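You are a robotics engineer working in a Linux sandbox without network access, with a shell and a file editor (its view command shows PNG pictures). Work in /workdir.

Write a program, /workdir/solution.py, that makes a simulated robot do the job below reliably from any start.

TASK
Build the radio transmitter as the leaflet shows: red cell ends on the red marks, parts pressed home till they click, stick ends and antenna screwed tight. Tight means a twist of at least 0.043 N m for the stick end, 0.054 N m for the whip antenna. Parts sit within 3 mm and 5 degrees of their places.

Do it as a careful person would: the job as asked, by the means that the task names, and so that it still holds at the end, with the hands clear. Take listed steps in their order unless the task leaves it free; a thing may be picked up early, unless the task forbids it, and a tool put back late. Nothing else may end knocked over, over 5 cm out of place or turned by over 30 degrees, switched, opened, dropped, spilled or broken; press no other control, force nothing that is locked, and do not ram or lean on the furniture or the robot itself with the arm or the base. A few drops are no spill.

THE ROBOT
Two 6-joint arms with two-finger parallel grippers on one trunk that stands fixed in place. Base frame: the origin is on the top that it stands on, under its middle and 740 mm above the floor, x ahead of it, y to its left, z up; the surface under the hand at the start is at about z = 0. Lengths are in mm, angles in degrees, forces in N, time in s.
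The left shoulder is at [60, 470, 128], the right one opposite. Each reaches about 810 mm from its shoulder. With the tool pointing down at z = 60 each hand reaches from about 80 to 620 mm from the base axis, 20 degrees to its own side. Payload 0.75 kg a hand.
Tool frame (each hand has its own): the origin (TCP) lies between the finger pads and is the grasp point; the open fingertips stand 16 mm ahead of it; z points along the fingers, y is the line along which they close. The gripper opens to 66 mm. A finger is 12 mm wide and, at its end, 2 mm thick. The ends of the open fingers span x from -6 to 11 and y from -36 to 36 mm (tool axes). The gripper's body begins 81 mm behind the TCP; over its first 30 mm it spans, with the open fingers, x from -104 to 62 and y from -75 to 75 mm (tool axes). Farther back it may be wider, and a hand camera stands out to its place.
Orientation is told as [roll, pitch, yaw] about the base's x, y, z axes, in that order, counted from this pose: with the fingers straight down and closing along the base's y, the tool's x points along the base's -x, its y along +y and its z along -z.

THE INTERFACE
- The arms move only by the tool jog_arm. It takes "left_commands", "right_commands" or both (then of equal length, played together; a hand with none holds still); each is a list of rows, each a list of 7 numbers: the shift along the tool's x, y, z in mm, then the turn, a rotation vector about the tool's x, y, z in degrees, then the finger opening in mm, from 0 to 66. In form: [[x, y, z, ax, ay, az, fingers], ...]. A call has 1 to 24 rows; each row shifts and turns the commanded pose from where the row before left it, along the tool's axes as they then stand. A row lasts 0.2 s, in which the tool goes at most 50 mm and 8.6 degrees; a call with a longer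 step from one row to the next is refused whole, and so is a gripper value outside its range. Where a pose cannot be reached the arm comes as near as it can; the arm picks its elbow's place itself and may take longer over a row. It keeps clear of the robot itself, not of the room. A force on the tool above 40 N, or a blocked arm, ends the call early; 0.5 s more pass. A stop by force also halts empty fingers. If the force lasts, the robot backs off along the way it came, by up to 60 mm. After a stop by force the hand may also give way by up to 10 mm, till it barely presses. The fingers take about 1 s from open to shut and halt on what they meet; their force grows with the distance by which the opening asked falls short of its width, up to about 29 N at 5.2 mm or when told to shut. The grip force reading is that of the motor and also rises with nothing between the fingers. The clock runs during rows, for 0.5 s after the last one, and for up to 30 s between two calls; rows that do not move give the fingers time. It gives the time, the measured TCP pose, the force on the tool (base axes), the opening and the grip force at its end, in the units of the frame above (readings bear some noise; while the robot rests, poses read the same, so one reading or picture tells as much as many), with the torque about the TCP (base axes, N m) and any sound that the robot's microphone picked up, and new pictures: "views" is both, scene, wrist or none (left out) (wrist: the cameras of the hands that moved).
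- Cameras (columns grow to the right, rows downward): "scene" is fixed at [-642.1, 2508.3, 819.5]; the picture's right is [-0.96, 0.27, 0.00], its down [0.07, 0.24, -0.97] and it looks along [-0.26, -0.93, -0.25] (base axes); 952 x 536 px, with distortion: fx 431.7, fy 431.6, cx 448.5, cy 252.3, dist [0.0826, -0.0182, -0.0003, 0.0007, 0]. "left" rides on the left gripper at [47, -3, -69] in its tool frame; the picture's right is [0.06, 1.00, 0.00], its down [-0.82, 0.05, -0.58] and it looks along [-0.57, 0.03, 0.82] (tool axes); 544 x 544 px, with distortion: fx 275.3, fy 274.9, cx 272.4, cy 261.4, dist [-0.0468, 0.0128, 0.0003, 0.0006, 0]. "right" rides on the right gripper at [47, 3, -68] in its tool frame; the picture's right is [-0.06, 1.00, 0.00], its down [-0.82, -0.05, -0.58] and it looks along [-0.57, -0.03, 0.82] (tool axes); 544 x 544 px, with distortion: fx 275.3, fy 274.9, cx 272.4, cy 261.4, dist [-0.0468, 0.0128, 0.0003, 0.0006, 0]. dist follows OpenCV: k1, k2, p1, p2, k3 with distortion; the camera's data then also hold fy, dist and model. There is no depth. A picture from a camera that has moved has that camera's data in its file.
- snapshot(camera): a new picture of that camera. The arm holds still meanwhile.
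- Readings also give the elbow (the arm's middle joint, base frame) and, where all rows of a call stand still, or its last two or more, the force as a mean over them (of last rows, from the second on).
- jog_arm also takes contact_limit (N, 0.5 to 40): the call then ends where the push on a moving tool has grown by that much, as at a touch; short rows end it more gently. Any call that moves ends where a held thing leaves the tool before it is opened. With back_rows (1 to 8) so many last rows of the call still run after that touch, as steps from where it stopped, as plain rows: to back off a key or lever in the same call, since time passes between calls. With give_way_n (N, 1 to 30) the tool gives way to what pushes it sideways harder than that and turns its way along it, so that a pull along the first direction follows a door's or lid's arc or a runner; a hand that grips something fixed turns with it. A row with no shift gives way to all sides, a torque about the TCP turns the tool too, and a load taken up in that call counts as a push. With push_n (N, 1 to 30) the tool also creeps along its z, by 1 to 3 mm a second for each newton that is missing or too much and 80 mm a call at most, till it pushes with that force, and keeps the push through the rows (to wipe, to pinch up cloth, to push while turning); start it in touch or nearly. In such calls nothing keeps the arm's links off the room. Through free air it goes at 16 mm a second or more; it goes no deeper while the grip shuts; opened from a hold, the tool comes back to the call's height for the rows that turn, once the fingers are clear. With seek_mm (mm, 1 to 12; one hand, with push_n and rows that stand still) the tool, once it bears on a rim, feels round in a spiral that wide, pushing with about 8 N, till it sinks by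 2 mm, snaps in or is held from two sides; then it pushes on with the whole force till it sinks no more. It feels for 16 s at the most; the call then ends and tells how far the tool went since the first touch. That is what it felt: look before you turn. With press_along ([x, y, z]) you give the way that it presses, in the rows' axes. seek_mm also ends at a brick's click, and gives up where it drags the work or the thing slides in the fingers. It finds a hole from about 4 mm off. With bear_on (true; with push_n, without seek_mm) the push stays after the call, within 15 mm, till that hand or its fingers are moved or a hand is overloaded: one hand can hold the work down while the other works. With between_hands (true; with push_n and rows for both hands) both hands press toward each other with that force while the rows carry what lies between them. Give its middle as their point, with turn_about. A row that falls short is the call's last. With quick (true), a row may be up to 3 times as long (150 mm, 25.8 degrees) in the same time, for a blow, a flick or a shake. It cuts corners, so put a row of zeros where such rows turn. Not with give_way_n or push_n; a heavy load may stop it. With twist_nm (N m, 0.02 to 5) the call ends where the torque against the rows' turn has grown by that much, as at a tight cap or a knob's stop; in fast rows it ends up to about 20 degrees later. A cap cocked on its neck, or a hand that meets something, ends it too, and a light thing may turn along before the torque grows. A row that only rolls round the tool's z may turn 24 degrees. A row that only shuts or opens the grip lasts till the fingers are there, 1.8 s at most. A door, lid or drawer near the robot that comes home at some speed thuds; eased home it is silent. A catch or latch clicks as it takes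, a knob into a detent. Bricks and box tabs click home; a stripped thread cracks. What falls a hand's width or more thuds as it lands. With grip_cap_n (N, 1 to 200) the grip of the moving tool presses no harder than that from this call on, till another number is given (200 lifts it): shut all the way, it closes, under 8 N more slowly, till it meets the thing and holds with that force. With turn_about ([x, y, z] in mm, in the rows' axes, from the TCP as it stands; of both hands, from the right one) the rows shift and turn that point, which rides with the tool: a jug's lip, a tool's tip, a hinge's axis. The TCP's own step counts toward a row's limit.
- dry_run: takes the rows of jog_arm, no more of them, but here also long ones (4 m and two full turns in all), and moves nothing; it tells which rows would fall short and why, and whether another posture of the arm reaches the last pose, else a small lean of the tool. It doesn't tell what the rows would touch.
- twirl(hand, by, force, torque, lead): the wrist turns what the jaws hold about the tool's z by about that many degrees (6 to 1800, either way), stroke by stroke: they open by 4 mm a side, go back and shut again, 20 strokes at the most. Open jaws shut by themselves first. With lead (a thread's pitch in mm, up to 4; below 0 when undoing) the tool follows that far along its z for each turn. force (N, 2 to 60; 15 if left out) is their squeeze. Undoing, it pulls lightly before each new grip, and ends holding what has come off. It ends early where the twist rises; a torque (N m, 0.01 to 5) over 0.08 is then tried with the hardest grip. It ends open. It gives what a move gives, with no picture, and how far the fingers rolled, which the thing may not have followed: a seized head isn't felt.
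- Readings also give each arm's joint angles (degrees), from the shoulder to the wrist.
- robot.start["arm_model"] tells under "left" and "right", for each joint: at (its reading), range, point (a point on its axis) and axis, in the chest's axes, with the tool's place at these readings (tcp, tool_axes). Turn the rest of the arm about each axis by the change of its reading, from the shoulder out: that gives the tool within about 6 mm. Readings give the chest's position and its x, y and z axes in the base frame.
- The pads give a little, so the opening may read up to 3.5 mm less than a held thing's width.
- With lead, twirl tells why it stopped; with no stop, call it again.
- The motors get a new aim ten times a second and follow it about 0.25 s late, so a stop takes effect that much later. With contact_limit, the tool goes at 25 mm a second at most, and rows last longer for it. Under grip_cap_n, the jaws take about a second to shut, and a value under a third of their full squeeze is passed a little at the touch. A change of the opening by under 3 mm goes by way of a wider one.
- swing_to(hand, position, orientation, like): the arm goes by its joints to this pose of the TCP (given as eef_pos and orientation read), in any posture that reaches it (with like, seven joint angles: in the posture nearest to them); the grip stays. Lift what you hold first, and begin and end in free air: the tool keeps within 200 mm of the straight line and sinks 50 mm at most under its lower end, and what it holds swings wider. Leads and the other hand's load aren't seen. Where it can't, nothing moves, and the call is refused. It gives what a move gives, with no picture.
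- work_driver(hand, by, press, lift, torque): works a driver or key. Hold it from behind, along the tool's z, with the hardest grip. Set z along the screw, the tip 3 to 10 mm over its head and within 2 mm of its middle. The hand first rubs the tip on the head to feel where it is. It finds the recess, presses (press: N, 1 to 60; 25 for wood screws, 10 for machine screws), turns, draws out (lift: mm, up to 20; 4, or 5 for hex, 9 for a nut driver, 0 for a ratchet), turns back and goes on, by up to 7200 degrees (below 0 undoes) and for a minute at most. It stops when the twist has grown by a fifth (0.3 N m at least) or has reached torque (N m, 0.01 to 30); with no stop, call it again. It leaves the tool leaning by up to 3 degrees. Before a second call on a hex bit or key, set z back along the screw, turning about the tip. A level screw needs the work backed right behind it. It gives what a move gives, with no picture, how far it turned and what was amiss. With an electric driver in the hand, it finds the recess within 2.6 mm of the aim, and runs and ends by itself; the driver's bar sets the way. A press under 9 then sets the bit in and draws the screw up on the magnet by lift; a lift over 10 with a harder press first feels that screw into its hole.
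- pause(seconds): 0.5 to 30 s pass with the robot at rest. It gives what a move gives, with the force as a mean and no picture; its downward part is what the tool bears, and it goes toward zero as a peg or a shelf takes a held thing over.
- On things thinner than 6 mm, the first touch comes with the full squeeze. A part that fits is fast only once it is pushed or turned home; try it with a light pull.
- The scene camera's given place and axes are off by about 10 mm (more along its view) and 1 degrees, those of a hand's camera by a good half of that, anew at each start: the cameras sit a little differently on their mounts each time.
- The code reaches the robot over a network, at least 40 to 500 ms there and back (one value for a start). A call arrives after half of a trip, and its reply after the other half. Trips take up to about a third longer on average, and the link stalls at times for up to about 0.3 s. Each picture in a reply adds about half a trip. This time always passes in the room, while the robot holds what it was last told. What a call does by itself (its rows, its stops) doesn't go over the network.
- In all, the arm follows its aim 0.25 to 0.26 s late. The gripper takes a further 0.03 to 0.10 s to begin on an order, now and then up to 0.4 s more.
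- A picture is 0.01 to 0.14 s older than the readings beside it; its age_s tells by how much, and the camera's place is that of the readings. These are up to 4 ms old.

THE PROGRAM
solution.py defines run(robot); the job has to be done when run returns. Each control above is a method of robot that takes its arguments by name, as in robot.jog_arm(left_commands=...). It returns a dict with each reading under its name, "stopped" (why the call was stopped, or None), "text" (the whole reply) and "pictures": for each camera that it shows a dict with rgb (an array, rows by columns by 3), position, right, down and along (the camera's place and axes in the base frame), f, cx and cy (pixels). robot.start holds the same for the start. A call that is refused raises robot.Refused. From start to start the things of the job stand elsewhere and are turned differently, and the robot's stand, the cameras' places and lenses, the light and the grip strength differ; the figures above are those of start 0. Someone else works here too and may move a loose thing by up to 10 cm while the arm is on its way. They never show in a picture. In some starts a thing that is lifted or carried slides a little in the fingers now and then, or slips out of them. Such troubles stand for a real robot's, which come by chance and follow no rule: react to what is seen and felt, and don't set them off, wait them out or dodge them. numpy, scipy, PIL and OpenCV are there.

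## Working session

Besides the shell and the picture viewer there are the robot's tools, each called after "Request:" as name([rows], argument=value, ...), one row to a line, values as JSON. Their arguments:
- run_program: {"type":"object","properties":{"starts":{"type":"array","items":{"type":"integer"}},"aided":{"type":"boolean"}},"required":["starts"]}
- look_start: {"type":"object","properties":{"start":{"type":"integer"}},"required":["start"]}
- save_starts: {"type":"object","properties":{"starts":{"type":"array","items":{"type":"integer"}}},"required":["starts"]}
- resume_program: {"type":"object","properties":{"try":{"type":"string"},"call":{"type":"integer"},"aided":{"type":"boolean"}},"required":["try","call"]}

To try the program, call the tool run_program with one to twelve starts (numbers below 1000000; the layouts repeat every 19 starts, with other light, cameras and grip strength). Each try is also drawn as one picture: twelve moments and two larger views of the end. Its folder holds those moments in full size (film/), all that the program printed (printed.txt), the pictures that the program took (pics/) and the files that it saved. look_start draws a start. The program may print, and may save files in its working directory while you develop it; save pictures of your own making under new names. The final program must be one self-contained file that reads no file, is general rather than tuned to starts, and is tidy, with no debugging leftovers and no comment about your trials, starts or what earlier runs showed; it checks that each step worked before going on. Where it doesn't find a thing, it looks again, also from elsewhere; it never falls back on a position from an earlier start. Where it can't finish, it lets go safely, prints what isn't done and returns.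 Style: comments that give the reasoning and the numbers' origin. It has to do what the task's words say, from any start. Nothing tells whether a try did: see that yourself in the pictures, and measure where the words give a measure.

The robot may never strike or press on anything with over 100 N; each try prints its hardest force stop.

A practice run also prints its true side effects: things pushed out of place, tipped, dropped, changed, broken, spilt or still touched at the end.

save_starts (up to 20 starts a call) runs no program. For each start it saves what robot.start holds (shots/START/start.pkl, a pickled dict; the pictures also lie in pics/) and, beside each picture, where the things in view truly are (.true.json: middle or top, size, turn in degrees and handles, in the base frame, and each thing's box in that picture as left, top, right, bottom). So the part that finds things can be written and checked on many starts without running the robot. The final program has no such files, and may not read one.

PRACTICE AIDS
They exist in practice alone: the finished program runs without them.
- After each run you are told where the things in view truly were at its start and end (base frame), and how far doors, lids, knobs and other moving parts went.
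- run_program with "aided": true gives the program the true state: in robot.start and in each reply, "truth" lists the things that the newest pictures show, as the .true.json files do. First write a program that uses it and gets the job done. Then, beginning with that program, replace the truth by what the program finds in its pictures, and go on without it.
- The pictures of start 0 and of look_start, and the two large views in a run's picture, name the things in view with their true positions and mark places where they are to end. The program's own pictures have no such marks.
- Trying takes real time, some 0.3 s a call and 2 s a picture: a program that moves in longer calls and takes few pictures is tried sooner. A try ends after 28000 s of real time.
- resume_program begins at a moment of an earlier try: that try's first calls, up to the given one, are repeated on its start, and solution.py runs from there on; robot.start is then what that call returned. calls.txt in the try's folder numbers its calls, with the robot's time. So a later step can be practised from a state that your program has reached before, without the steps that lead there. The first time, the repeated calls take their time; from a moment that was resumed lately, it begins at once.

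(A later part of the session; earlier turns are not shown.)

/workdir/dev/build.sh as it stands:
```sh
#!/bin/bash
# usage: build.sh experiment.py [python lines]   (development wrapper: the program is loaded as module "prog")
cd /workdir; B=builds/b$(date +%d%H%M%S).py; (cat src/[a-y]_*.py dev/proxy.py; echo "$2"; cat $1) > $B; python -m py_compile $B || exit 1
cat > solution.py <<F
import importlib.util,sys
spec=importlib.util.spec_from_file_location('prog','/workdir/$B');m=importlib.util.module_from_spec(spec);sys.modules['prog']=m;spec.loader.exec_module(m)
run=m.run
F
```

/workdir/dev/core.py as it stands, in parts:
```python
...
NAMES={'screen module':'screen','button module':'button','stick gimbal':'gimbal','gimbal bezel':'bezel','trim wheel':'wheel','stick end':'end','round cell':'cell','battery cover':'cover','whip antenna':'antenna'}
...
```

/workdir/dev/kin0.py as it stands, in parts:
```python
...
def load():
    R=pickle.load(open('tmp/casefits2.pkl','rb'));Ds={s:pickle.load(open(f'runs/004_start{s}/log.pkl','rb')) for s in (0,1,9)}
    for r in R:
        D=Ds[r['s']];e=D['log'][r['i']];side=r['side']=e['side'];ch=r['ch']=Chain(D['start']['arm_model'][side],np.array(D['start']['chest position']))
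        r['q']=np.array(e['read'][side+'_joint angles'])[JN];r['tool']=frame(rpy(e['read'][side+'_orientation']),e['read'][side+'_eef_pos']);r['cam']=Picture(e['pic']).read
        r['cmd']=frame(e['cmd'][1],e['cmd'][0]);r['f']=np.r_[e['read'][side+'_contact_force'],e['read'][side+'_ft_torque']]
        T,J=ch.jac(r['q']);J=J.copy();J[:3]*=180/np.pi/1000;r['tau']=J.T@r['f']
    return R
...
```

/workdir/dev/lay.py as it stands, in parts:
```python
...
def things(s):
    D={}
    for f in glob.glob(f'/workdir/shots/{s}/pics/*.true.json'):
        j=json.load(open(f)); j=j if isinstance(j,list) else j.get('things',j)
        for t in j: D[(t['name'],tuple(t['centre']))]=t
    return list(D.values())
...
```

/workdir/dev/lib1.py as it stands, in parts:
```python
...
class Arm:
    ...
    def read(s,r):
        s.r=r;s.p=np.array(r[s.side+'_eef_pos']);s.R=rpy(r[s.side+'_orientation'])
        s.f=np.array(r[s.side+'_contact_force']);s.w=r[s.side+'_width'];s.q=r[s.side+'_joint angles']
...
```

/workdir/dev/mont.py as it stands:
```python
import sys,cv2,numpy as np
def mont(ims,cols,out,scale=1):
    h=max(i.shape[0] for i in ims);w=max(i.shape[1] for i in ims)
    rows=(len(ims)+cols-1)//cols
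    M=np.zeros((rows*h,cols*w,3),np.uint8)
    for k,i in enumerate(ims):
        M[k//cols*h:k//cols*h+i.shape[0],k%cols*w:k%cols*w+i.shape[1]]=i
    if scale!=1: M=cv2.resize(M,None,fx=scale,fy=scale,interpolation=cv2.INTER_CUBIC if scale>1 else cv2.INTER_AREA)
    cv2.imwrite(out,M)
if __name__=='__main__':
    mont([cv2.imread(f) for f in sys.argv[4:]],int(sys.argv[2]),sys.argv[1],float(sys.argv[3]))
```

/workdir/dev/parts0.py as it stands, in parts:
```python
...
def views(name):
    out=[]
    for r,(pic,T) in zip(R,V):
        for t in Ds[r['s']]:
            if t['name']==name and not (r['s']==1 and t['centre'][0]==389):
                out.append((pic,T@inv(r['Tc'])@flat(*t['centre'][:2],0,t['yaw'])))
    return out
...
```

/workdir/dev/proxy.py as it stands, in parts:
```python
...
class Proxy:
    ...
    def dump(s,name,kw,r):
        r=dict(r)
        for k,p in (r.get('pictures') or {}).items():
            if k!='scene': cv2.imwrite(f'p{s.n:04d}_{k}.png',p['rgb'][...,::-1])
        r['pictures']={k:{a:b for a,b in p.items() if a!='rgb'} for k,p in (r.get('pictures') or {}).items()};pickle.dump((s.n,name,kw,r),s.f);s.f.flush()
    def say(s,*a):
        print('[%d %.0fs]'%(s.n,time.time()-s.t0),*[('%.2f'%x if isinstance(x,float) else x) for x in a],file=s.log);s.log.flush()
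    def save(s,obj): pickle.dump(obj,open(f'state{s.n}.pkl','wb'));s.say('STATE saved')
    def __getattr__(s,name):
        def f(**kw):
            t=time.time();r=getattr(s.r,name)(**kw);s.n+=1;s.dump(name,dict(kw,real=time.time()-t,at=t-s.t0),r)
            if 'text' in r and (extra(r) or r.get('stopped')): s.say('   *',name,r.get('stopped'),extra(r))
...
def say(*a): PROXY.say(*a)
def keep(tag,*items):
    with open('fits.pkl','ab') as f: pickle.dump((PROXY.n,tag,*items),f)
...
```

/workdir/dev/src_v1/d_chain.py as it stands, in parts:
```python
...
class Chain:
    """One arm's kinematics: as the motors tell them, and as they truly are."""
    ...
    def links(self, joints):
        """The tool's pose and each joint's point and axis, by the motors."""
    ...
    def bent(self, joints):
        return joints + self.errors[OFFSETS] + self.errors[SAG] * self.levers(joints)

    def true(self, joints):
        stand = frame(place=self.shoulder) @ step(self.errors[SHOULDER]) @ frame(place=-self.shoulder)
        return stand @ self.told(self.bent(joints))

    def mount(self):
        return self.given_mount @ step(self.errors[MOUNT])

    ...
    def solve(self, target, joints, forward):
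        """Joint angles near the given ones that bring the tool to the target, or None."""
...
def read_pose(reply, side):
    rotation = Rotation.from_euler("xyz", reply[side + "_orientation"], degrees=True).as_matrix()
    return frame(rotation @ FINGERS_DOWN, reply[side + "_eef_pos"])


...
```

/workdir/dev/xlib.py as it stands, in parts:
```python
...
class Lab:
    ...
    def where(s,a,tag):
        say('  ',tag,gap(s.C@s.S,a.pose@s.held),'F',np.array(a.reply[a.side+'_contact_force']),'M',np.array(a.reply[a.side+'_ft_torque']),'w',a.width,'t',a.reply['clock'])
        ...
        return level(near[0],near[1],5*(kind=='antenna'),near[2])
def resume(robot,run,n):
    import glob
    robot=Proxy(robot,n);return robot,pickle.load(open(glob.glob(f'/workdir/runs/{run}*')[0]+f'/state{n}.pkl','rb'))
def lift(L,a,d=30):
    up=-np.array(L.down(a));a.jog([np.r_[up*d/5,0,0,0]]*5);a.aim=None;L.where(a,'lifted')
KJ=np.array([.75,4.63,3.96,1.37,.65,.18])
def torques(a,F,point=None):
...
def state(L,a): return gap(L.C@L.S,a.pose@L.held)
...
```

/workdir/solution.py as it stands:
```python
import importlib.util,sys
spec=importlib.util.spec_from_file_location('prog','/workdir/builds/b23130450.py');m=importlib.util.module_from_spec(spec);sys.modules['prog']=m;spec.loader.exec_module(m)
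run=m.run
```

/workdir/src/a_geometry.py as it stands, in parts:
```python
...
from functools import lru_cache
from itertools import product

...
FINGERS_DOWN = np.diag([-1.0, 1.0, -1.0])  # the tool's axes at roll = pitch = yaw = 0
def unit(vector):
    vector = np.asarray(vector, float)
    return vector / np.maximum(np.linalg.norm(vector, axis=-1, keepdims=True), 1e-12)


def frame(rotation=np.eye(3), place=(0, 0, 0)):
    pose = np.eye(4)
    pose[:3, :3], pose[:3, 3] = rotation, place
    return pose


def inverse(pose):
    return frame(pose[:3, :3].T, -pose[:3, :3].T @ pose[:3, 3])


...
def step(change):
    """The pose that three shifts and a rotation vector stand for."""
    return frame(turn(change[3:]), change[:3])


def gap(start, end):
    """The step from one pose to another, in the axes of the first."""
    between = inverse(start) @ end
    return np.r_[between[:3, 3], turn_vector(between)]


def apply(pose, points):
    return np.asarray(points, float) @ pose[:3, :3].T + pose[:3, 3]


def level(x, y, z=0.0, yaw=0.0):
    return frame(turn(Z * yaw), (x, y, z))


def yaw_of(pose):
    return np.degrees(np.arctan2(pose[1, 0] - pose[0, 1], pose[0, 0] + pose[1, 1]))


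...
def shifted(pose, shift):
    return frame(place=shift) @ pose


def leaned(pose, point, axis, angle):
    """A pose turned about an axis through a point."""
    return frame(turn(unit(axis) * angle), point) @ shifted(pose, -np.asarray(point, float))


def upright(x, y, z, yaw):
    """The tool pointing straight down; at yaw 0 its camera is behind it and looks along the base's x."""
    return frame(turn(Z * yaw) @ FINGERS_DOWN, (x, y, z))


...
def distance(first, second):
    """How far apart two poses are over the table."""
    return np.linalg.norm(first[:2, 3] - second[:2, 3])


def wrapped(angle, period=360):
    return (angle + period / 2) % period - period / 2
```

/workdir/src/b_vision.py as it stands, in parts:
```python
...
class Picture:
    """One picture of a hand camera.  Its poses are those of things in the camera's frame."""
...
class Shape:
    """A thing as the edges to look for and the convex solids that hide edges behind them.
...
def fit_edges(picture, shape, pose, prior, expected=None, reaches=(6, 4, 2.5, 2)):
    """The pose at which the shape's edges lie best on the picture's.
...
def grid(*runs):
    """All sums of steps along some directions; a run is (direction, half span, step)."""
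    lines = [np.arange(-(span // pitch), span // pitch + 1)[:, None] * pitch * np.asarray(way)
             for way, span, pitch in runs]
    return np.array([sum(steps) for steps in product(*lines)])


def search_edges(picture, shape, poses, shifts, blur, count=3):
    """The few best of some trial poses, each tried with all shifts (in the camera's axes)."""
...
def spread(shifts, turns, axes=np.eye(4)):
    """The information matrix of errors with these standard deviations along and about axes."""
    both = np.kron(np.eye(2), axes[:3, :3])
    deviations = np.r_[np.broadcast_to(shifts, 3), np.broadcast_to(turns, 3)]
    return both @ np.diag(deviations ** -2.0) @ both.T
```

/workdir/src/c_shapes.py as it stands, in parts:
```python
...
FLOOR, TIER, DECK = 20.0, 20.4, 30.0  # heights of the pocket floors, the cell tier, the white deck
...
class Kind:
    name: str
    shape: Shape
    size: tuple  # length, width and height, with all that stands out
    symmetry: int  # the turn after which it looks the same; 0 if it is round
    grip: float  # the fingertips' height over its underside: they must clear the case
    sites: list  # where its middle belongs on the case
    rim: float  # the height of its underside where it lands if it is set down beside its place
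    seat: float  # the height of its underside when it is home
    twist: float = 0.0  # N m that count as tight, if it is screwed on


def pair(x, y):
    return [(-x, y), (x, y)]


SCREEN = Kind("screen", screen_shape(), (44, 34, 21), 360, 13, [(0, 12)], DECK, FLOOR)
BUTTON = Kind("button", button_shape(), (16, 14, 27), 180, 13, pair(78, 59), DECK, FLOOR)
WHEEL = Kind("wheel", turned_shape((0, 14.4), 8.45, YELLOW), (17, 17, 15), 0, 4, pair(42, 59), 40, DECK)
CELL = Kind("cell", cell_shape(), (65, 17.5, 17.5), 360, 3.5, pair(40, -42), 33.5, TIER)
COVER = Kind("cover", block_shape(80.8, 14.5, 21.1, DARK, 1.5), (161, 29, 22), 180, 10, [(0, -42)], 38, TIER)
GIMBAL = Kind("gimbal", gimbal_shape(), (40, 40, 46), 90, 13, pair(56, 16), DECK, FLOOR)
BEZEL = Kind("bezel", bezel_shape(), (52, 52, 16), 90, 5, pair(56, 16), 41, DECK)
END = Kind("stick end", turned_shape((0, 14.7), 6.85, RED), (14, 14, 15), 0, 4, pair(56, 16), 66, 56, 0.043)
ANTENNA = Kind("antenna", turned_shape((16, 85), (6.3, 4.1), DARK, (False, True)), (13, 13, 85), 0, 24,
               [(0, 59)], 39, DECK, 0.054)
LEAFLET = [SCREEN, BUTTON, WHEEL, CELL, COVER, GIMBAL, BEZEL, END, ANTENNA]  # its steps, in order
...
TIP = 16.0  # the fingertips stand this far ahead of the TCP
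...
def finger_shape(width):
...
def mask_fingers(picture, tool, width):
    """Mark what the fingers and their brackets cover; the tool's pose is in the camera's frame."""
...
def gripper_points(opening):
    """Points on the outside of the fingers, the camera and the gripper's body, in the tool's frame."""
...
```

```bash
cd /workdir; cat > src/e_arm.py <<'E'
# ---------------------------------------------------------------- one arm

REACH = 598.0  # from shoulder to wrist; the arm is stretched at 606
# By how much each joint comes to rest short of its command, going down and going up in angle.
FIRST_LAG = np.array([[-0.15, -1.3, -0.35, -0.17, -0.3, -0.17], [0.15, 0.6, 0.4, 0.17, 0.3, 0.17]])
STILL = np.array([0.02, 0.03, 0.04, 0.06, 0.06, 0.15])  # joint errors worth about 0.2 mm at the tool
STIFFNESS = np.array([0.75, 4.63, 3.96, 1.37, 0.65, 0.18])  # N m per degree, from the joints' give under load
HOLD = np.zeros(6)  # a row that stands still


class Trouble(Exception):
    """A step did not work out; whoever asked for it may try it another way."""


class Arm:
    """Moves one arm to true poses, in spite of its friction, and takes its pictures."""

    def __init__(self, robot, side):
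        self.robot, self.side, self.chain = robot, side, Chain(robot.start, side)
        self.wrist_in_tool = apply(inverse(self.chain.tool_at_home), self.chain.points[4])
        self.opening = OPEN
        self.aim = None  # the commanded joint angles, where they are known
        self.lag = FIRST_LAG.copy()
        self.rising = np.zeros(6, int)
        self.sounds = ""  # all that was heard since this was last emptied
        self.take(robot.start)

    def take(self, reply):
        """Note a reply.  The pose is read ten times finer than the joints, so they come from it."""
        self.reply, self.width = reply, reply[self.side + "_width"]
        self.sounds += str(reply.get("heard") or "")
        rough = np.array(reply[self.side + "_joint angles"])[JOINTS]
        fine = self.chain.solve(read_pose(reply, self.side), rough, self.chain.told)
        self.joints = rough if fine is None else fine
        self.pose = self.chain.true(self.joints)
        return reply

    def stretch(self, pose):
        return np.linalg.norm(apply(pose, self.wrist_in_tool) - self.chain.shoulder)

    def bearing(self, pose):
        """The compass direction from the shoulder to the wrist."""
        x, y, _ = apply(pose, self.wrist_in_tool) - self.chain.shoulder
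        return np.degrees(np.arctan2(y, x))

    def roll(self, pose):
        """Roughly the last joint's angle at a pose."""
        return wrapped(yaw_of(pose @ frame(FINGERS_DOWN)) - self.bearing(pose)) * np.sign(self.chain.axes[5, 2])

    def pulled_in(self, pose, stretch=REACH - 8):
        """The pose, moved toward the shoulder over the table as far as the reach requires."""
        x, y, z = apply(pose, self.wrist_in_tool) - self.chain.shoulder
        excess = np.hypot(x, y) - np.sqrt(max(stretch ** 2 - z ** 2, 0))
        return shifted(pose, -unit((x, y, 0)) * max(excess, 0))

    def posture(self, pose):
        """The elbow-up joint angles for a pose, or None if it is out of reach."""
        if self.stretch(pose) > REACH:
            return None
        seed = np.array([self.bearing(pose) * self.chain.axes[0, 2], 20, 70, 0, 80, self.roll(pose)])
        joints = self.chain.solve(pose, seed, self.chain.true)
        low, high = self.chain.ranges.T
        return None if joints is None or (joints < low + 3).any() or (joints > high - 3).any() else joints

    def jog(self, steps, **options):
        rows = [[*map(float, change), float(self.opening)] for change in steps]
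        return self.take(self.robot.jog_arm(**{self.side + "_commands": rows}, **options))

    def regain_aim(self):
        """Seeking and twirling leave the command somewhere unknown; a swing sets it anew."""
        self.aim = self.joints + self.lag[self.rising, range(6)]
        told = self.chain.told(self.aim)
        angles = Rotation.from_matrix(told[:3, :3] @ FINGERS_DOWN).as_euler("xyz", degrees=True)
        self.take(self.robot.swing_to(hand=self.side, position=told[:3, 3].tolist(), orientation=angles.tolist(),
                                      like=np.insert(self.aim, 2, 0).tolist()))

    def follow(self, aims, rest, views="none"):
        """Command joint angles one after the other, as rows within the limits of a row."""
        steps, last = [], self.chain.told(self.aim)
        for pose in map(self.chain.told, aims):
            change = gap(last, pose)
            parts = int(max(np.linalg.norm(change[:3]) / 49, np.linalg.norm(change[3:]) / 8.4)) + 1
            poses = [last @ step(change * k / parts) for k in range(parts + 1)]
            steps += [gap(a, b) for a, b in zip(poses, poses[1:])]
            last = pose
        steps += [HOLD] * rest
        self.aim = None
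        for first in range(0, len(steps), 24):
            reply = self.jog(steps[first:first + 24], views=views if first + 24 >= len(steps) else "none")
            if reply["stopped"] or "out of reach" in reply["text"]:
                raise Trouble(f"the {self.side} arm was stopped: {reply['stopped']}")
        self.aim = aims[-1]

    def path(self, targets, paces):
        """Joint angles along straight lines through the targets, a row apart."""
        path, start = [], self.joints
        for target, pace in zip(targets, np.broadcast_to(paces, len(targets))):
            end = self.posture(target)
            if end is None:
                raise Trouble("a pose is out of reach")
            origin, swing = self.chain.true(start), end - start
            turning = np.linalg.norm(gap(origin, self.chain.true(start + swing / 10))[3:]) * 10
            run = target[:3, 3] - origin[:3, 3]
            count = int(max(np.linalg.norm(run) / pace, turning / 6.5)) + 1
            for share in np.arange(1, count) / count:
                between = frame(self.chain.true(start + share * swing)[:3, :3], origin[:3, 3] + share * run)
                joints = self.chain.solve(between, start + share * swing, self.chain.true)
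                path.append(start + share * swing if joints is None else joints)
            path.append(end)
            start = end
        return path

    def move(self, *targets, pace=40, rest=3, views="none", free=True):
        """Go through the targets, at mm a row.  Each joint is commanded past its goal by its lag.

        The lags are learnt from each move through free air.  Three rows of rest let the arm settle.
        """
        if self.aim is None:
            self.regain_aim()
        aims, goal, turned_at = [self.aim], self.joints.copy(), self.joints.copy()
        for joints in self.path(targets, pace):
            moving = np.abs(joints - goal) > STILL
            rising = np.where(moving, joints > goal, self.rising).astype(int)
            turned_at = np.where(rising != self.rising, goal, turned_at)
            goal, self.rising = np.where(moving, joints, goal), rising
            aims.append(np.where(moving, goal + self.lag[rising, range(6)], aims[-1]))
        self.follow(aims[1:], rest, views)
        if free and rest >= 3:
            # A joint that has moved shows its lag; one that has stuck shows that it is larger still.
            lag = self.lag[self.rising, range(6)]
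            seen = np.clip(self.aim - self.joints, *(FIRST_LAG[self.rising, range(6)] + [[-1.2], [1.2]]))
            self.lag[self.rising, range(6)] = lag + 0.8 * (seen - lag) * (np.abs(goal - turned_at) > STILL)

    def miss(self, target):
        """How far the fingertips are from where they should be: sideways, in height, in angle."""
        offset = apply(self.pose, Z * TIP) - apply(target, Z * TIP)
        return np.hypot(*offset[:2]), abs(offset[2]), np.linalg.norm(gap(self.pose, target)[3:])

    def settle(self, target, within, tries=3):
        """Go to a pose nearby, and correct until the readings agree with it."""
        for _ in range(tries):
            if np.less(self.miss(target), within).all():
                return
            self.move(target, pace=8)

    def bear(self, force, point, rest=3):
        """Press straight down at a point: each joint is commanded to give its share of the load.

        A deeper command along a straight line would push sideways too, as the arm gives unevenly.
        """
        if self.aim is None:
            self.regain_aim()
        _, points, axes = self.chain.links(self.chain.bent(self.joints))
        torques = np.cross(axes, point - points) @ (-Z * force) / 1000
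        self.follow(np.linspace(self.aim, self.joints + self.lag.mean(0) + torques / STIFFNESS, 4)[1:], rest)

    def grip(self, opening):
        self.opening = min(opening, OPEN)
        self.jog([HOLD])

    def picture(self):
        """The picture that came with the last reply, with the camera's true pose."""
        picture = Picture(self.reply["pictures"][self.side])
        picture.camera = self.pose @ self.chain.mount()
        mask_fingers(picture, inverse(self.chain.mount()), self.width)
        return picture

    def look(self, *targets, **options):
        if targets:
            self.move(*targets, views="wrist", **options)
        else:
            self.jog([HOLD], views="wrist")
        return self.picture()


def find_fingers(chain, views):
    """Where the tool is in its camera's frame, from pictures of the fingers at several openings."""
    expected, prior = inverse(chain.given_mount), spread(15, 0.7)
    for picture, _ in views:
        picture.free[:] = 1
    picture, width = views[0]
    shifts = grid((X, 14, 2), (Y, 14, 2), (Z, 33, 3))
    result = Fit(search_edges(picture, finger_shape(width), [expected], shifts, 6)[0])
    for reaches in ((12, 8, 5), (5, 3), (2, 2)):
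        result = Fit(result.pose)
        for picture, width in views:
            centre = result.pose if result.votes else frame(expected[:3, :3], result.pose[:3, 3])
            fit = fit_edges(picture, finger_shape(width), result.pose, prior + result.information, centre, reaches)
            result = Fit(fit.pose, result.support + fit.support / len(views), result.votes + fit.votes,
                         result.information + fit.information)
    return result


E
cat > src/g_table.py <<'E'
# ---------------------------------------------------------------- what lies where

# The robot's own parts on the table, as blocks: x, y, yaw, half length, half width, height.
STAND = [(0, 0, 0, 58, 58, 48), (0, 0, 0, 36, 36, 400), (60, 470, 0, 85, 85, 180), (60, -470, 0, 85, 85, 180)]


@dataclass(eq=False)
class Part:
    kind: Kind
    pose: np.ndarray  # in the base frame; in the case's once it is fitted
    votes: float = 0.0  # how well it has been seen

    def block(self, parent=np.eye(4)):
        pose, (length, width, height) = parent @ self.pose, self.kind.size
        return *pose[:2, 3], yaw_of(pose), length / 2, width / 2, pose[2, 3] + height


def clearance(points, blocks):
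    """The least distance of some points from some blocks; below 0 if one is inside."""
    x, y, yaw, half_x, half_y, top = np.transpose(blocks)
    east, north = points[:, :1] - x, points[:, 1:2] - y
    cosine, sine = np.cos(np.radians(yaw)), np.sin(np.radians(yaw))
    out = np.stack([np.abs(east * cosine + north * sine) - half_x, np.abs(north * cosine - east * sine) - half_y,
                    points[:, 2:] - top])
    return (np.linalg.norm(np.maximum(out, 0), axis=0) + np.minimum(out.max(0), 0)).min()


class Table:
    """The case, the parts on it, the parts still loose and whatever else is in the way."""

    def __init__(self):
        self.case = None
        self.loose, self.fitted = [], []
        self.clutter = Clutter()

    def assembly(self):
        """The case's shape with the parts that are on it."""
        shape = Shape(CASE.spacing).add(CASE, np.eye(4))
        for part in self.fitted:
            shape.add(part.kind.shape, part.pose)
        return shape

    def blocks(self, without=None, on_case=False):
        """All that the hand must keep clear of; on the case, only what stands above its deck."""
        blocks = STAND + [part.block() for part in self.loose if part is not without]
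        blocks += [part.block(self.case) for part in self.fitted if part is not without]
        if not on_case:
            blocks.append((*apply(self.case, 6 * Y)[:2], yaw_of(self.case), 95, 68, 40))
        return np.array(blocks)

    def room(self, point, without=None):
        """The radius of the bare table round a point."""
        return min(clearance(np.array([[*point[:2], 0]]), self.blocks(without)), self.clutter.room(point))


E
cat > src/h_plan.py <<'E'
# ---------------------------------------------------------------- choosing arm and grasp

LEANS = (0, 10, -10, 20, -20, 30, -30)  # about the fingers' line of closing; 30 degrees add 100 mm of reach
PLAY = 5.0  # between each open finger and the part
HOVER = 40.0  # over its grasp, the hand stops this high to look
RELAY_COST = 9.0  # of setting a part down for a second grasp: as much as leaning 30 degrees


@dataclass
class Grasp:
    kind: Kind
    arm: Arm
    yaw: float  # of the tool, in the part's frame
    lean: float

    @property
    def width(self):
        return self.kind.size[1 if self.yaw % 180 == 0 else 0]

    @property
    def tool(self):
        """The tool's pose in the part's frame.  Round parts lie on the tool's axis, to be turned."""
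        lowest_corner = 5 * abs(np.sin(np.radians(self.lean)))
        tips = self.kind.grip + lowest_corner
        tool = upright(0, 0, tips + TIP, self.yaw) @ frame(place=-X * PAD_MIDDLE * bool(self.kind.symmetry))
        return leaned(tool, Z * (tips + 3), tool[:3, 1], self.lean)


@dataclass
class Plan:
    cost: float
    grasp: Grasp
    goal: np.ndarray  # the part's pose there: in the case's frame, or in the base frame for a relay
    relay: bool = False


def grasps(kind, arm, leans=LEANS):
    every = [Grasp(kind, arm, yaw, lean) for lean in leans for yaw in range(0, 360, 90 if kind.symmetry else 30)]
    return [grasp for grasp in every if grasp.width + 2 * PLAY <= OPEN]


def strain(grasp, pose, rise, blocks, clutter):
    """How awkward it is to hold a part at a pose, coming from so far above; infinite if it cannot be."""
    arm, tool = grasp.arm, pose @ grasp.tool
    stretch, roll = max(arm.stretch(tool), arm.stretch(shifted(tool, Z * rise))), abs(arm.roll(tool))
    if not 200 < stretch < REACH - 3 or roll > 160:
        return np.inf
    points = apply(tool, gripper_points(grasp.width + 2 * PLAY))
    free = clearance(points, blocks)
    if free < -3:
        return np.inf
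    return (max(stretch - 565, 0) / 25) ** 2 + (roll / 150) ** 4 + (max(7 - free, 0) / 2.5) ** 2 + clutter.risk(points)


def possible(grasp, pose, rise):
    return all(grasp.arm.posture(shifted(pose @ grasp.tool, Z * z)) is not None for z in (0, rise))


class Planner:
    """Finds the easiest way of a part to a site, directly or by way of a bare spot on the table."""

    def __init__(self, table, arms, part, site):
        self.table, self.arms, self.part, self.kind = table, arms, part, part.kind
        self.around, self.on_case = table.blocks(part), table.blocks(part, on_case=True)
        self.goals = [level(*site, self.kind.seat, yaw) for yaw in range(0, 360, self.kind.symmetry or 30)]
        self.rise = self.kind.rim - self.kind.seat + 15
        self.ends = {}

    def end(self, grasp):
        """The cheapest way to stand at the site with a grasp."""
        key = grasp.arm, grasp.yaw % (self.kind.symmetry or 30), grasp.lean
        if key not in self.ends:
            options = [(strain(grasp, self.table.case @ goal, self.rise, self.on_case, self.table.clutter), goal)
                       for goal in self.goals]
            self.ends[key] = grasp.yaw, sorted(options, key=lambda option: option[0])
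        yaw, options = self.ends[key]
        for cost, goal in options:
            if cost < np.inf and possible(grasp, self.table.case @ goal @ level(0, 0, 0, yaw - grasp.yaw), self.rise):
                return cost, goal @ level(0, 0, 0, yaw - grasp.yaw)
        return np.inf, None

    def starts(self, pose, leans=LEANS):
        """The grasps for the part at a pose, with their costs, the cheapest first."""
        options = [(strain(grasp, pose, HOVER, self.around, self.table.clutter), grasp)
                   for arm in self.arms for grasp in grasps(self.kind, arm, leans)]
        return sorted([option for option in options if option[0] < np.inf], key=lambda option: option[0])

    def direct(self, pose):
        """Leaning costs most here: it is harder to press and to see; what is twirled must not lean."""
        best = Plan(np.inf, None, None)
        for cost, grasp in sorted(((cost + (grasp.lean / 10) ** 2, grasp) for cost, grasp in
                                   self.starts(pose, (0,) if self.kind.twist else LEANS)), key=lambda o: o[0]):
            if cost >= best.cost:
                break
            more, goal = self.end(grasp)
            if cost + more < best.cost and possible(grasp, pose, HOVER):
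                best = Plan(cost + more, grasp, goal)
        return best

    def spots(self, arms):
        """A few bare spots that are within easy reach of the arms."""
        radius = np.hypot(*self.kind.size[:2]) / 2
        ranked = []
        for spot in (300, 0, 0) + grid((X, 180, 15), (Y, 330, 15)):
            reach = max(np.linalg.norm((spot - arm.chain.shoulder)[:2]) for arm in arms)
            if reach < 640:
                spare = self.table.room(spot, self.part) - radius
                way = np.linalg.norm(spot - self.part.pose[:3, 3])
                if spare > 10:
                    ranked.append((max(reach - 530, 0) / 15 + max(40 - spare, 0) / 5 + way / 200, spot))
        chosen = []
        for _, spot in sorted(ranked, key=lambda entry: entry[0]):
            if len(chosen) < 3 and all(np.linalg.norm(spot - other) > 50 for other in chosen):
                chosen.append(spot)
        return chosen

    def relay(self):
        best = Plan(np.inf, None, None)
        firsts = sorted(((cost + abs(grasp.lean) / 15, grasp) for cost, grasp in self.starts(self.part.pose)),
                        key=lambda option: option[0])
        firsts = list(islice(((cost, grasp) for cost, grasp in firsts if possible(grasp, self.part.pose, HOVER)), 3))
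        last = min(self.arms, key=lambda arm: distance(self.table.case @ self.goals[0], frame(place=arm.chain.shoulder)))
        for spot in self.spots([firsts[0][1].arm, last]) if firsts else []:
            for yaw in range(0, 360, 30) if self.kind.symmetry else [0]:
                onward = self.direct(level(*spot, yaw))
                for (cost, grasp), turned in product(firsts, [0] if self.kind.symmetry else range(0, 360, 30)):
                    pose = level(*spot, yaw + turned)
                    cost += RELAY_COST + onward.cost + strain(grasp, pose, HOVER, self.around, self.table.clutter)
                    if cost < best.cost and possible(grasp, pose, HOVER):
                        best = Plan(cost, grasp, pose, relay=True)
        return best

    def best(self):
        direct = self.direct(self.part.pose)
        return direct if direct.cost <= RELAY_COST + 1 else min(direct, self.relay(), key=lambda plan: plan.cost)


E
sed -i 's/^from itertools import product/from itertools import islice, product/' src/a_geometry.py
cat > src/f_survey.py <<'E'
class Clutter:
    def room(self, point): return 100
    def risk(self, points): return 0


E
cat > dev/t8.py <<'E'
from core import *
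from lay import things
KIND={k.name:k for k in LEAFLET};KIND['end']=END
def table_from_truth(T):
    t=Table()
    for x in T:
        if 'case' in x['name']: t.case=level(*x['centre'][:2],0,x['yaw'])@level(0,-6)
        elif x['name'] in NAMES: t.loose.append(Part(KIND[NAMES[x['name']]],level(*x['centre'][:2],5*('ant' in x['name']),x['yaw'])))
    return t
class R: pass
if __name__=='__main__':
  for s in map(int,sys.argv[1:]):
    r=R();r.start=pickle.load(open(f'/workdir/shots/{s}/start.pkl','rb'));arms=[Arm(r,k) for k in('left','right')];t=table_from_truth(things(s));o=[];t0=time.time()
    for kind in LEAFLET:
        sites=list(kind.sites)
        while sites and (ps:=[p for p in t.loose if p.kind is kind]):
            plan,p,site=min(((Planner(t,arms,p,site).best(),p,site) for p in ps for site in sites),key=lambda x:x[0].cost)
            if plan.cost==np.inf: o.append(kind.name[:3]+':NONE');t.loose.remove(p);sites.remove(site);continue
            o.append('%s:%s%d%s(%.0f)'%(kind.name[:3],plan.grasp.arm.side[0],plan.grasp.lean,'>%d,%d'%tuple(plan.goal[:2,3]) if plan.relay else '',plan.cost))
            if plan.relay: p.pose=plan.goal
            else: t.loose.remove(p);sites.remove(site);t.fitted.append(Part(kind,plan.goal))
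    print(s,'%.0fs'%(time.time()-t0),' '.join(o))
E
cd dev; (python t8.py 0 1 2 3 4 5 6 7 8 9 & python t8.py 10 11 12 13 14 15 16 17 18; wait)
```

```text
10 16s scr:l0(0) but:r-10(1) but:l20(4) whe:l0(0) whe:r0(1) cel:r0(0) cel:l0(1) cov:r-20(5) gim:l0(2) gim:r-10(2) bez:l-10(6) bez:l-10(10) sti:NONE sti:NONE ant:r0>225,30(10) ant:l0(1)
11 6s scr:l0(0) but:r0(0) but:r0>240,45(10) but:l-10(1) whe:r-10(1) whe:l-10(1) cel:r-10(2) cel:r-10>255,90(10) cel:l0(0) cov:l0(0) gim:r-10(2) gim:l0(2) bez:l0(8) sti:NONE sti:NONE ant:NONE
12 1s but:r-10(1) whe:l0(0) whe:r-10>225,-30(10) whe:l0(0) cel:r-10(1) cov:l-10(1) gim:l0(0) bez:l0(0) bez:l0(0) sti:l0(0) sti:NONE ant:r0>225,-30(9) ant:l0(0)
13 17s scr:l0(0) but:r0(0) but:l-10(1) whe:r0(0) whe:r-10(2) cel:r0(0) cel:r0(1) cov:r0(0) gim:l0(2) gim:r-10(3) bez:l-10(8) bez:l-10(13) sti:NONE ant:NONE
14 4s scr:l0(0) but:r-20(4) but:r-20>120,-30(11) but:l0(0) whe:l0(0) whe:r-20(4) cel:r0(1) cel:l0(2) cov:l0(0) gim:l0(2) gim:l0(3) bez:l-10(5) bez:l0(10) sti:NONE sti:NONE ant:r0>270,-15(9) ant:l0(0)
15 3s scr:l0(0) but:r0(0) but:l-10(1) whe:r0(0) whe:r0(0) cel:r0(0) cel:r0>210,-90(10) cel:l-10(1) cov:l-10(1) gim:l0(2) gim:l0(2) bez:l10(6) bez:l-10(6) sti:NONE sti:NONE ant:r0(0)
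16 2s scr:l0(0) but:r0(0) whe:r0(0) whe:r-10(1) cel:r0(0) cel:l0(0) cov:l-10(2) gim:l0(2) gim:r0(2) bez:l-10(6) bez:l10(9) sti:NONE sti:NONE ant:r0(0)
17 10s scr:l0(1) but:r0(0) but:l-20(4) whe:r0(0) whe:l0(1) cel:r0(0) cel:r0(0) cov:l10(5) gim:l0(2) gim:l-20(8) bez:l-10(8) bez:l0>150,45(14) bez:r-10(5) sti:NONE sti:NONE ant:r0(1)
18 2s scr:l0(0) but:r0(0) but:r0(0) whe:r0(0) whe:l-10(1) cel:r0(1) cov:l-10(1) gim:l0(2) gim:l0(2) bez:l-10(6) bez:l-10(9) sti:NONE sti:NONE ant:r0(0)
0 4s scr:l0(0) but:r0(0) but:r0>165,30(9) but:l0(0) whe:r-10(1) whe:r-20(5) cel:r0(0) cel:l20(5) cov:r-10(1) gim:l0(2) bez:l-10(5) bez:r10(7) sti:l0(0) sti:NONE ant:r0>150,-45(9) ant:l0(0)
1 3s scr:l0(0) but:r0(0) but:r-20(5) whe:l0(0) whe:r0(0) cel:r0(1) cel:r0>120,90(9) cel:l0(0) cov:r-20(4) gim:l0(2) gim:l-10(4) bez:l-10(5) bez:r-10(6) sti:NONE ant:r0(1)
2 4s scr:l0(0) but:r0(0) but:r0>150,-45(9) but:l0(0) whe:r-10(1) cel:r0(1) cov:l-10(1) gim:l0(0) gim:l0(2) bez:l0(0) sti:NONE sti:NONE ant:r0>150,-45(9) ant:l0(0)
3 17s scr:l0(0) but:r0(0) but:r-10>120,-30(10) but:l0(0) whe:l0(0) whe:r-10(1) cel:r0(0) cel:r-10(1) cov:l-10(1) gim:l0(2) gim:r-10(3) bez:l-10(6) bez:l-10(11) sti:NONE sti:NONE ant:r0>225,-30(10) ant:l0(1)
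4 3s scr:l0(0) but:l0(0) but:r-10(1) whe:l0(0) whe:r-10(3) cel:r0(0) cel:r20(5) cov:l0(0) gim:l0(2) gim:l0(2) bez:l-10(8) bez:l-10(10) sti:NONE sti:NONE ant:r0>225,30(9) ant:l0(0)
5 5s scr:l0(0) but:l0(0) but:r-10(1) whe:r0(0) whe:r-20(5) cel:r0(0) cel:r0>195,15(9) cel:l0(0) cov:l0(0) gim:l0(2) gim:l0(2) bez:l-10(5) bez:l10(8) sti:NONE sti:NONE ant:r0>135,-15(9) ant:l0(0)
6 17s scr:l0(0) but:l0(0) but:r0(1) whe:l0(0) whe:r-10(1) cel:r0(0) cov:l0(0) gim:l0(2) gim:l0(3) bez:l-10(8) bez:l0(10) sti:NONE ant:r0>225,-30(9) ant:l0(0)
7 3s scr:l0(0) but:l0(0) but:l-10(2) whe:l-10(1) whe:r0>300,0(9) whe:l0(0) cel:l0(2) cel:r-20(4) cov:l0(0) gim:l0(2) gim:l20(7) bez:l10(6) bez:l-10(8) sti:NONE sti:NONE ant:r-10>300,0(10) ant:l0(0)
8 3s scr:l0(0) but:r-10(1) whe:l0(0) whe:r-10(1) cel:r0(0) cel:r-20(4) cov:l0(0) gim:l-10(2) gim:l0(2) bez:l-10(5) bez:l10(7) sti:NONE sti:NONE ant:r0>135,-45(9) ant:l0(0)
9 14s scr:l0(0) but:r0(0) but:r-20(5) whe:r0(0) whe:r-10(2) cel:r0(0) cel:r0(1) cov:r-10(1) gim:l0(2) gim:r0(3) bez:l-10(6) bez:l-10(11) sti:NONE sti:NONE ant:NONE
```

```bash
cd /workdir; python - <<'E'
p='src/c_shapes.py';s=open(p).read()
s=s.replace("""    size: tuple  # length, width and height, with all that stands out
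""","""    size: tuple  # length, width and height of its body
""").replace("""    twist: float = 0.0  # N m that count as tight, if it is screwed on
""","""    stem: float = 0.0  # the height of a knob or stick that stands on its body
    twist: float = 0.0  # N m that count as tight, if it is screwed on

    @property
    def top(self):
        return max(self.size[2], self.stem)
""").replace("(16, 14, 27), 180, 13, pair(78, 59), DECK, FLOOR)","(16, 14, 20), 180, 13, pair(78, 59), DECK, FLOOR, stem=27)").replace("(40, 40, 46), 90, 13, pair(56, 16), DECK, FLOOR)","(40, 40, 21), 90, 13, pair(56, 16), DECK, FLOOR, stem=46)").replace("66, 56, 0.043)","66, 56, twist=0.043)").replace("39, DECK, 0.054)","39, DECK, twist=0.054)").replace("(13, 13, 85), 0, 24,","(13, 13, 85), 0, 20,")
open(p,'w').write(s)
p='src/g_table.py';s=open(p).read()
s=s.replace("""    def block(self, parent=np.eye(4)):
        pose, (length, width, height) = parent @ self.pose, self.kind.size
        return *pose[:2, 3], yaw_of(pose), length / 2, width / 2, pose[2, 3] + height
""","""    def blocks(self, parent=np.eye(4)):
        pose, (length, width, height) = parent @ self.pose, self.kind.size
        x, y, z = pose[:3, 3]
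        return [(x, y, yaw_of(pose), length / 2, width / 2, z + height), (x, y, 0, 4, 4, z + self.kind.top)]
""").replace("""        blocks = STAND + [part.block() for part in self.loose if part is not without]
        blocks += [part.block(self.case) for part in self.fitted if part is not without]
""","""        blocks = STAND + [block for part in self.loose if part is not without for block in part.blocks()]
        blocks += [block for part in self.fitted if part is not without for block in part.blocks(self.case)]
""")
open(p,'w').write(s)
p='src/h_plan.py';s=open(p).read()
s=s.replace("HOVER = 40.0  # over its grasp, the hand stops this high to look\n","").replace("HOVER","self.lift").replace("""        self.rise = self.kind.rim - self.kind.seat + 15
""","""        self.lift = self.kind.top - self.kind.grip + 6  # the fingers come down from over the part's top
        self.rise = self.kind.rim - self.kind.seat + 4  # and the part from over its site's rim
""").replace("""self.starts(pose, (0,) if self.kind.twist else LEANS)""","self.starts(pose, TWIRL_LEANS if self.kind.twist else LEANS)").replace("(grasp.lean / 10) ** 2","(grasp.lean / (2.5 if self.kind.twist else 10)) ** 2").replace("PLAY = 5.0","TWIRL_LEANS = (0, 4, -4, 8, -8)  # a part is twirled about the tool's axis, so this can hardly lean\nPLAY = 5.0")
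open(p,'w').write(s)
E
cat > src/j_job.py <<'E'
# ---------------------------------------------------------------- handling a part

CRUISE = 100.0  # fingertips and loads travel this high: over the antenna (90 mm), the tallest thing near


def travel(arm, target, load=None, **options):
    """Straight up, across above everything, and down to the target."""
    def aloft(pose):
        lowest = (pose @ load.pose)[2, 3] if load else apply(pose, Z * TIP)[2]
        return arm.pulled_in(shifted(pose, Z * max(CRUISE - lowest, 0)))

    arm.move(aloft(arm.pose), aloft(target), target, pace=(30, 45, 25), **options)


def refit(picture, shape, expected, prior, shifts):
    """Find a shape near where it is expected; the shifts to try are in its own axes."""
    found = search_edges(picture, shape, [expected], shifts @ expected[:3, :3].T, 3)
    return fit_edges(picture, shape, found[0], prior) if found else Fit(expected)


class Load:
    """A part between the fingers."""

    def __init__(self, grasp, part):
        self.grasp, self.part, self.kind, self.arm = grasp, part, grasp.kind, grasp.arm
        # The pads centre the part and square it; only along them does it stay where it stood.
        ideal, standing = inverse(grasp.tool), inverse(self.arm.pose) @ part.pose
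        self.pose = shifted(ideal, (standing - ideal)[:3, 3] * (1, 0, 1))  # in the tool's frame

    @property
    def place(self):
        return self.arm.pose @ self.pose

    def check(self):
        if not -4.5 < self.arm.width - self.grasp.width < 3:
            raise Trouble(f"the {self.kind.name} is not in the fingers")

    def see(self, picture):
        """Measure how the part sits in the fingers; it may have slid."""
        self.check()
        tool, axes = inverse(self.arm.chain.mount()), inverse(self.pose)
        fit = fit_edges(picture, self.kind.shape, tool @ self.pose, spread((1.2, 0.6, 1.2), (1, 3, 1), axes),
                        reaches=(4, 2.5, 2))
        if fit.support < 0.5:
            trials = [tool @ leaned(self.pose, Z * 12, Y, angle) for angle in (0, -5, 5, -10, 10, -20, 20)]
            shifts = grid((tool[:3, 0], 6, 1), (tool[:3, 2], 9, 1.5))
            for start in search_edges(picture, self.kind.shape, trials, shifts, 3, 2):
                other = fit_edges(picture, self.kind.shape, start, spread((3, 0.6, 3), (1, 5, 1), axes))
                fit = other if other.support > fit.support + 0.12 else fit
        keep('held', self.arm.side, self.kind.name, fit.pose, self.arm.chain.mount(), self.arm.width)  # DEV
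        say('   held', fit.support, fit.votes, 'change', gap(self.pose, inverse(tool) @ fit.pose), 'vs ideal', gap(inverse(self.grasp.tool), inverse(tool) @ fit.pose), 'w', self.arm.width)  # DEV
        if fit.support > 0.3:
            self.pose = inverse(tool) @ fit.pose

    def tool_for(self, place):
        return place @ inverse(self.pose)

    def lower(self, base, floor, stride=5.0):
        """Go down over a pose until the part stops or is at the floor; tell its height then.

        The force reading is too rough for a touch, but the arm is soft: a stride that is blocked
        presses with no more than some 2 N for each mm.
        """
        while True:
            before = gap(base, self.place)[2]
            wanted = max(before - stride, floor - 1.5)
            self.arm.move(self.tool_for(base @ level(0, 0, wanted)), pace=3, free=False)
            height = gap(base, self.place)[2]
            say('   lower to', wanted, gap(base, self.place), 'F', np.array(self.arm.reply[self.arm.side + '_contact_force']))  # DEV
            if before - height < 0.4 * (before - wanted) or height < floor + 0.7:
                return height

    def press(self, force):
        self.arm.bear(force, apply(self.place, Z * self.kind.grip))

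    def release(self):
        """Take the load off the arm, so that it does not jump, open and rise clear of the part."""
        self.press(0)
        self.arm.grip(self.grasp.width + 2 * PLAY)


class Fitting:
    """A load on its way into its place on the case."""

    def __init__(self, job, load, goal):
        self.job, self.load, self.goal = job, load, goal
        self.arm, self.kind = load.arm, load.kind
        self.site = job.table.case @ self.below()

    def below(self):
        return shifted(self.goal, -Z * self.kind.seat)

    def offset(self):
        return gap(self.site, self.load.place)

    def over(self, height):
        return self.load.tool_for(self.site @ level(0, 0, self.kind.rim + height))

    def see(self):
        """Part and case are measured in one picture, so the arm's errors drop out between them."""
        picture = self.arm.picture()
        self.load.see(picture)
        self.site = self.job.see_case(picture, self.load) @ self.below()
        say('  seen offset', self.offset())  # DEV

    def line_up(self):
        for height in (4, 3.5, 3):
            self.arm.move(self.over(height), pace=6, views="wrist")
            self.see()
            offset = self.offset()
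            if np.hypot(*offset[:2]) < 0.8 and abs(offset[5]) * self.kind.size[0] < 30:
                return

    def enter(self):
        travel(self.arm, self.arm.pulled_in(self.over(18)), self.load, views="wrist")
        self.see()
        middle = (self.kind.rim + self.kind.seat) / 2
        for attempt in range(3):
            self.line_up()
            self.arm.move(self.over(2.5), self.over(-2.5), pace=2.5, free=False)
            say('   peck', self.offset())  # DEV
            if self.load.lower(self.site, self.kind.seat) < middle + 1:
                say('  ENTERED', self.kind.name, attempt)  # DEV
                return
            self.arm.look(); self.see()  # DEV
            self.arm.move(self.over(9), pace=6, free=False, rest=1)
        say('  SEEK', self.kind.name)  # DEV
        self.line_up()
        self.arm.jog([HOLD] * 3, push_n=10, seek_mm=4, press_along=(self.arm.pose[:3, :3].T @ -Z).tolist())
        self.arm.aim = None
        say('   after seek', self.offset())  # DEV

    def press_home(self):
        for force in (8, 16, 24, 31):
            if "snap" in self.arm.sounds:
                break
            self.load.press(force)
            say('   press', force, self.offset(), 'F', np.array(self.arm.reply[self.arm.side + '_contact_force']), self.arm.sounds)  # DEV
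        return "snap" in self.arm.sounds


class Job:
    def __init__(self, robot):
        self.arms = [Arm(robot, side) for side in ("left", "right")]
        self.table = Table()

    def park(self, arm):
        side = np.sign(arm.chain.shoulder[1])
        rest = upright(270, side * 370, 200, -side * 25)
        if distance(arm.pose, rest) > 20:
            travel(arm, rest, rest=0)

    def call_up(self, arm):
        """One arm works at a time; the other waits at its own side."""
        for other in self.arms:
            if other is not arm:
                self.park(other)

    def see_case(self, picture, load=None):
        """The case's pose as this picture shows it, with the arm's present error in it."""
        shape, case = self.table.assembly(), self.table.case
        if load:
            shape.add(load.kind.shape, inverse(case) @ load.place, edges=False)
        fit = refit(picture, shape, inverse(picture.camera) @ case, spread((5, 5, 1), (0.1, 0.1, 2)),
                    grid((X, 7, 1), (Y, 7, 1)))
        seen = picture.camera @ fit.pose
        keep('case', None, [(p.kind.name, p.pose) for p in self.table.fitted], fit.pose, None, None)  # DEV
        say('   case', fit.support, fit.votes, gap(case, seen), 'sd', np.sqrt(np.diag(np.linalg.inv(fit.information + spread((5, 5, 1), (0.1, 0.1, 2)))))[[0, 1, 2, 5]])  # DEV
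        self.table.case = level(*seen[:2, 3], 0, yaw_of(seen))
        return seen

    def see_part(self, picture, part):
        tilt = 4 if part.kind is CELL else 0.3
        fit = refit(picture, part.kind.shape, inverse(picture.camera) @ part.pose,
                    spread((5, 5, 1 + tilt), (0.3, tilt, 5 if part.kind.symmetry else 0.1)), grid((X, 10, 1), (Y, 10, 1)))
        keep('pick', None, part.kind.name, fit.pose, None, None)  # DEV
        say('   part', fit.support, fit.votes, gap(part.pose, picture.camera @ fit.pose))  # DEV
        part.pose = picture.camera @ fit.pose

    def pick(self, part, grasp):
        arm, lift = grasp.arm, part.kind.top - part.kind.grip + 6

        def over(height):
            return shifted(part.pose @ grasp.tool, Z * height)

        self.call_up(arm)
        arm.opening = grasp.width + 2 * PLAY
        travel(arm, arm.pulled_in(over(max(lift + 8, 40))), views="wrist")
        self.see_part(arm.picture(), part)
        arm.move(over(lift), pace=10)
        arm.settle(over(lift), (2, 4, 2))
        arm.move(over(3), pace=8)
        arm.move(over(0), pace=8)
        arm.settle(over(0), (1, 1, 1))
        say('   down', np.array(arm.miss(over(0))))  # DEV
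        arm.grip(0)
        load = Load(grasp, part)
        load.check()
        arm.move(over(lift), arm.pulled_in(over(lift + 25)), pace=(10, 20), views="wrist")
        load.see(arm.picture())
        return load

    def leave(self, load):
        """Let go and look back at the part from above."""
        arm, lift = load.arm, load.kind.top - load.kind.grip + 6
        load.release()
        arm.move(arm.pulled_in(shifted(arm.pose, Z * lift), REACH - 1), arm.pulled_in(shifted(arm.pose, Z * max(lift + 8, 40))),
                 pace=(8, 20), views="wrist")
        return arm.picture()

    def relay(self, load, goal):
        arm = load.arm
        travel(arm, arm.pulled_in(load.tool_for(shifted(goal, Z * 20))), load, views="wrist")
        load.see(arm.picture())
        arm.move(load.tool_for(shifted(goal, Z * 5)), pace=6)
        load.lower(goal, -4, stride=3.5)
        load.part.pose = level(*load.place[:2, 3], 0, yaw_of(load.place))
        self.see_part(self.leave(load), load.part)

    def inspect(self, picture, kind, goal):
        """Where a part is that should be at a goal on the case."""
        case = self.see_case(picture)
        shape = Shape(kind.shape.spacing).add(kind.shape, np.eye(4)).add(self.table.assembly(), inverse(goal), edges=False)
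        fit = refit(picture, shape, inverse(picture.camera) @ case @ goal,
                    spread((1.5, 1.5, 3), (2, 2, 2 if kind.symmetry else 0.1)), grid((X, 1, 1), (Y, 1, 1), (Z, 12, 1)))
        keep('left', None, kind.name, fit.pose, None, None)  # DEV
        say('  LEFT AT', kind.name, fit.support, fit.votes, gap(goal, inverse(case) @ picture.camera @ fit.pose))  # DEV
        return inverse(case) @ picture.camera @ fit.pose

    def fetch(self, kind, sites):
        """Bring a part of this kind into a hand that can set it on one of the sites."""
        while True:
            plan, part, site = min(((Planner(self.table, self.arms, part, site).best(), part, site)
                                    for part in self.table.loose if part.kind is kind for site in sites),
                                   key=lambda entry: entry[0].cost)
            say('PLAN', kind.name, part.pose[:2, 3], plan.grasp.arm.side, plan.grasp.yaw, plan.grasp.lean, plan.cost, 'relay' if plan.relay else '', plan.goal[:2, 3], yaw_of(plan.goal))  # DEV
            load = self.pick(part, plan.grasp)
            if not plan.relay:
                self.table.loose.remove(part)
                sites.remove(site)
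                return load, plan.goal
            self.relay(load, plan.goal)

    def install(self, kind, sites):
        load, goal = self.fetch(kind, sites)
        fitting = Fitting(self, load, goal)
        load.arm.sounds = ""
        fitting.enter()
        if kind.twist:
            return fitting  # DEV
        say('  SNAP' if fitting.press_home() else '  NO SNAP', kind.name)  # DEV
        self.inspect(self.leave(load), kind, goal)
        self.table.fitted.append(Part(kind, goal))


E
cat > dev/x3.py <<'E'
import json,glob,traceback
NAMES={'screen module':'screen','button module':'button','stick gimbal':'gimbal','gimbal bezel':'bezel','trim wheel':'wheel','stick end':'stick end','round cell':'cell','battery cover':'cover','whip antenna':'antenna'}
def run(robot):
    robot=Proxy(robot,31);job=Job(robot);n,A,case,truth=pickle.load(open('/workdir/runs/008_start0/state.pkl','rb'))
    for a in job.arms: a.chain,a.lag,a.aim,a.rising=A[a.side];a.take(robot.start)
    job.table.case=case;K={k.name:k for k in LEAFLET};c=[t for t in truth if 'case' in t['name']][0];off=apply(case,6*Y)[:2]-c['centre'][:2]
    for x in truth:
        if x['name'] in NAMES: job.table.loose.append(Part(K[NAMES[x['name']]],level(*(x['centre'][:2]+off),5*('ant' in x['name']),x['yaw'])))
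    try:
      for kind in LEAFLET:
        sites=list(kind.sites) if kind not in(GIMBAL,BEZEL,END) else [(-56,16)]
        while sites:
            f=job.install(kind,sites);robot.save((job,f))
            if f: return
    except Exception: say(traceback.format_exc())
E
python - <<'E'
p='/workdir/dev/proxy.py';s=open(p).read()
s=s.replace("def save(s,obj): pickle.dump(obj,open(f'state{s.n}.pkl','wb'));s.say('STATE saved')","""def save(s,obj):
        with open(f'state{s.n}.pkl','wb') as f:
            p=pickle.Pickler(f);p.persistent_id=lambda o:o.name if isinstance(o,Kind) else None;p.dump(obj)
        s.say('STATE saved')""")
s+='''
def resume(robot,run,n):
    import glob
    robot=Proxy(robot,n);u=pickle.Unpickler(open(glob.glob(f'/workdir/runs/{run}*')[0]+f'/state{n}.pkl','rb'));u.persistent_load={k.name:k for k in LEAFLET}.get
    return robot,u.load()
'''
open(p,'w').write(s)
E
dev/build.sh dev/x3.py; cd dev; python t8.py 9 11 17 3
```

```text
9 12s scr:l0(0) but:r0(0) but:r-20(5) whe:r0(0) whe:r-10(2) cel:r0(0) cel:r0(1) cov:r-10(1) gim:l-10(1) gim:r10(2) bez:l-10(6) bez:l-10(10) sti:r0(0) sti:r0>120,-45(9) sti:l0(0) ant:r0(1)
11 5s scr:l0(0) but:r0(0) but:r0>240,45(10) but:l-10(1) whe:r-10(1) whe:l-10(1) cel:r-10(1) cel:r-10>255,90(10) cel:l0(0) cov:l0(0) gim:r-10(2) gim:l0(2) bez:l0(8) sti:r-4(3) sti:r0>255,-15(9) sti:l0(0) ant:r0>255,-15(20) ant:l-8(11)
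17 5s scr:l0(1) but:r0(0) but:l-20(4) whe:r0(0) whe:l0(1) cel:r0(0) cel:r0(0) cov:l-10(3) gim:l0(2) gim:l-20(8) bez:r-20(6) bez:l-10(8) sti:r0(0) sti:r0>225,-30(9) sti:l0(0) ant:r0(1)
3 15s scr:l0(0) but:r0(0) but:r0>120,-30(9) but:l0(0) whe:l0(0) whe:r-10(1) cel:r0(0) cel:r-10(1) cov:l-10(1) gim:l-10(1) gim:r-10(3) bez:l-10(6) bez:l-10(11) sti:r0(0) sti:r0>225,-30(9) sti:l0(0) ant:r0>225,-30(9) ant:l0(0)
```

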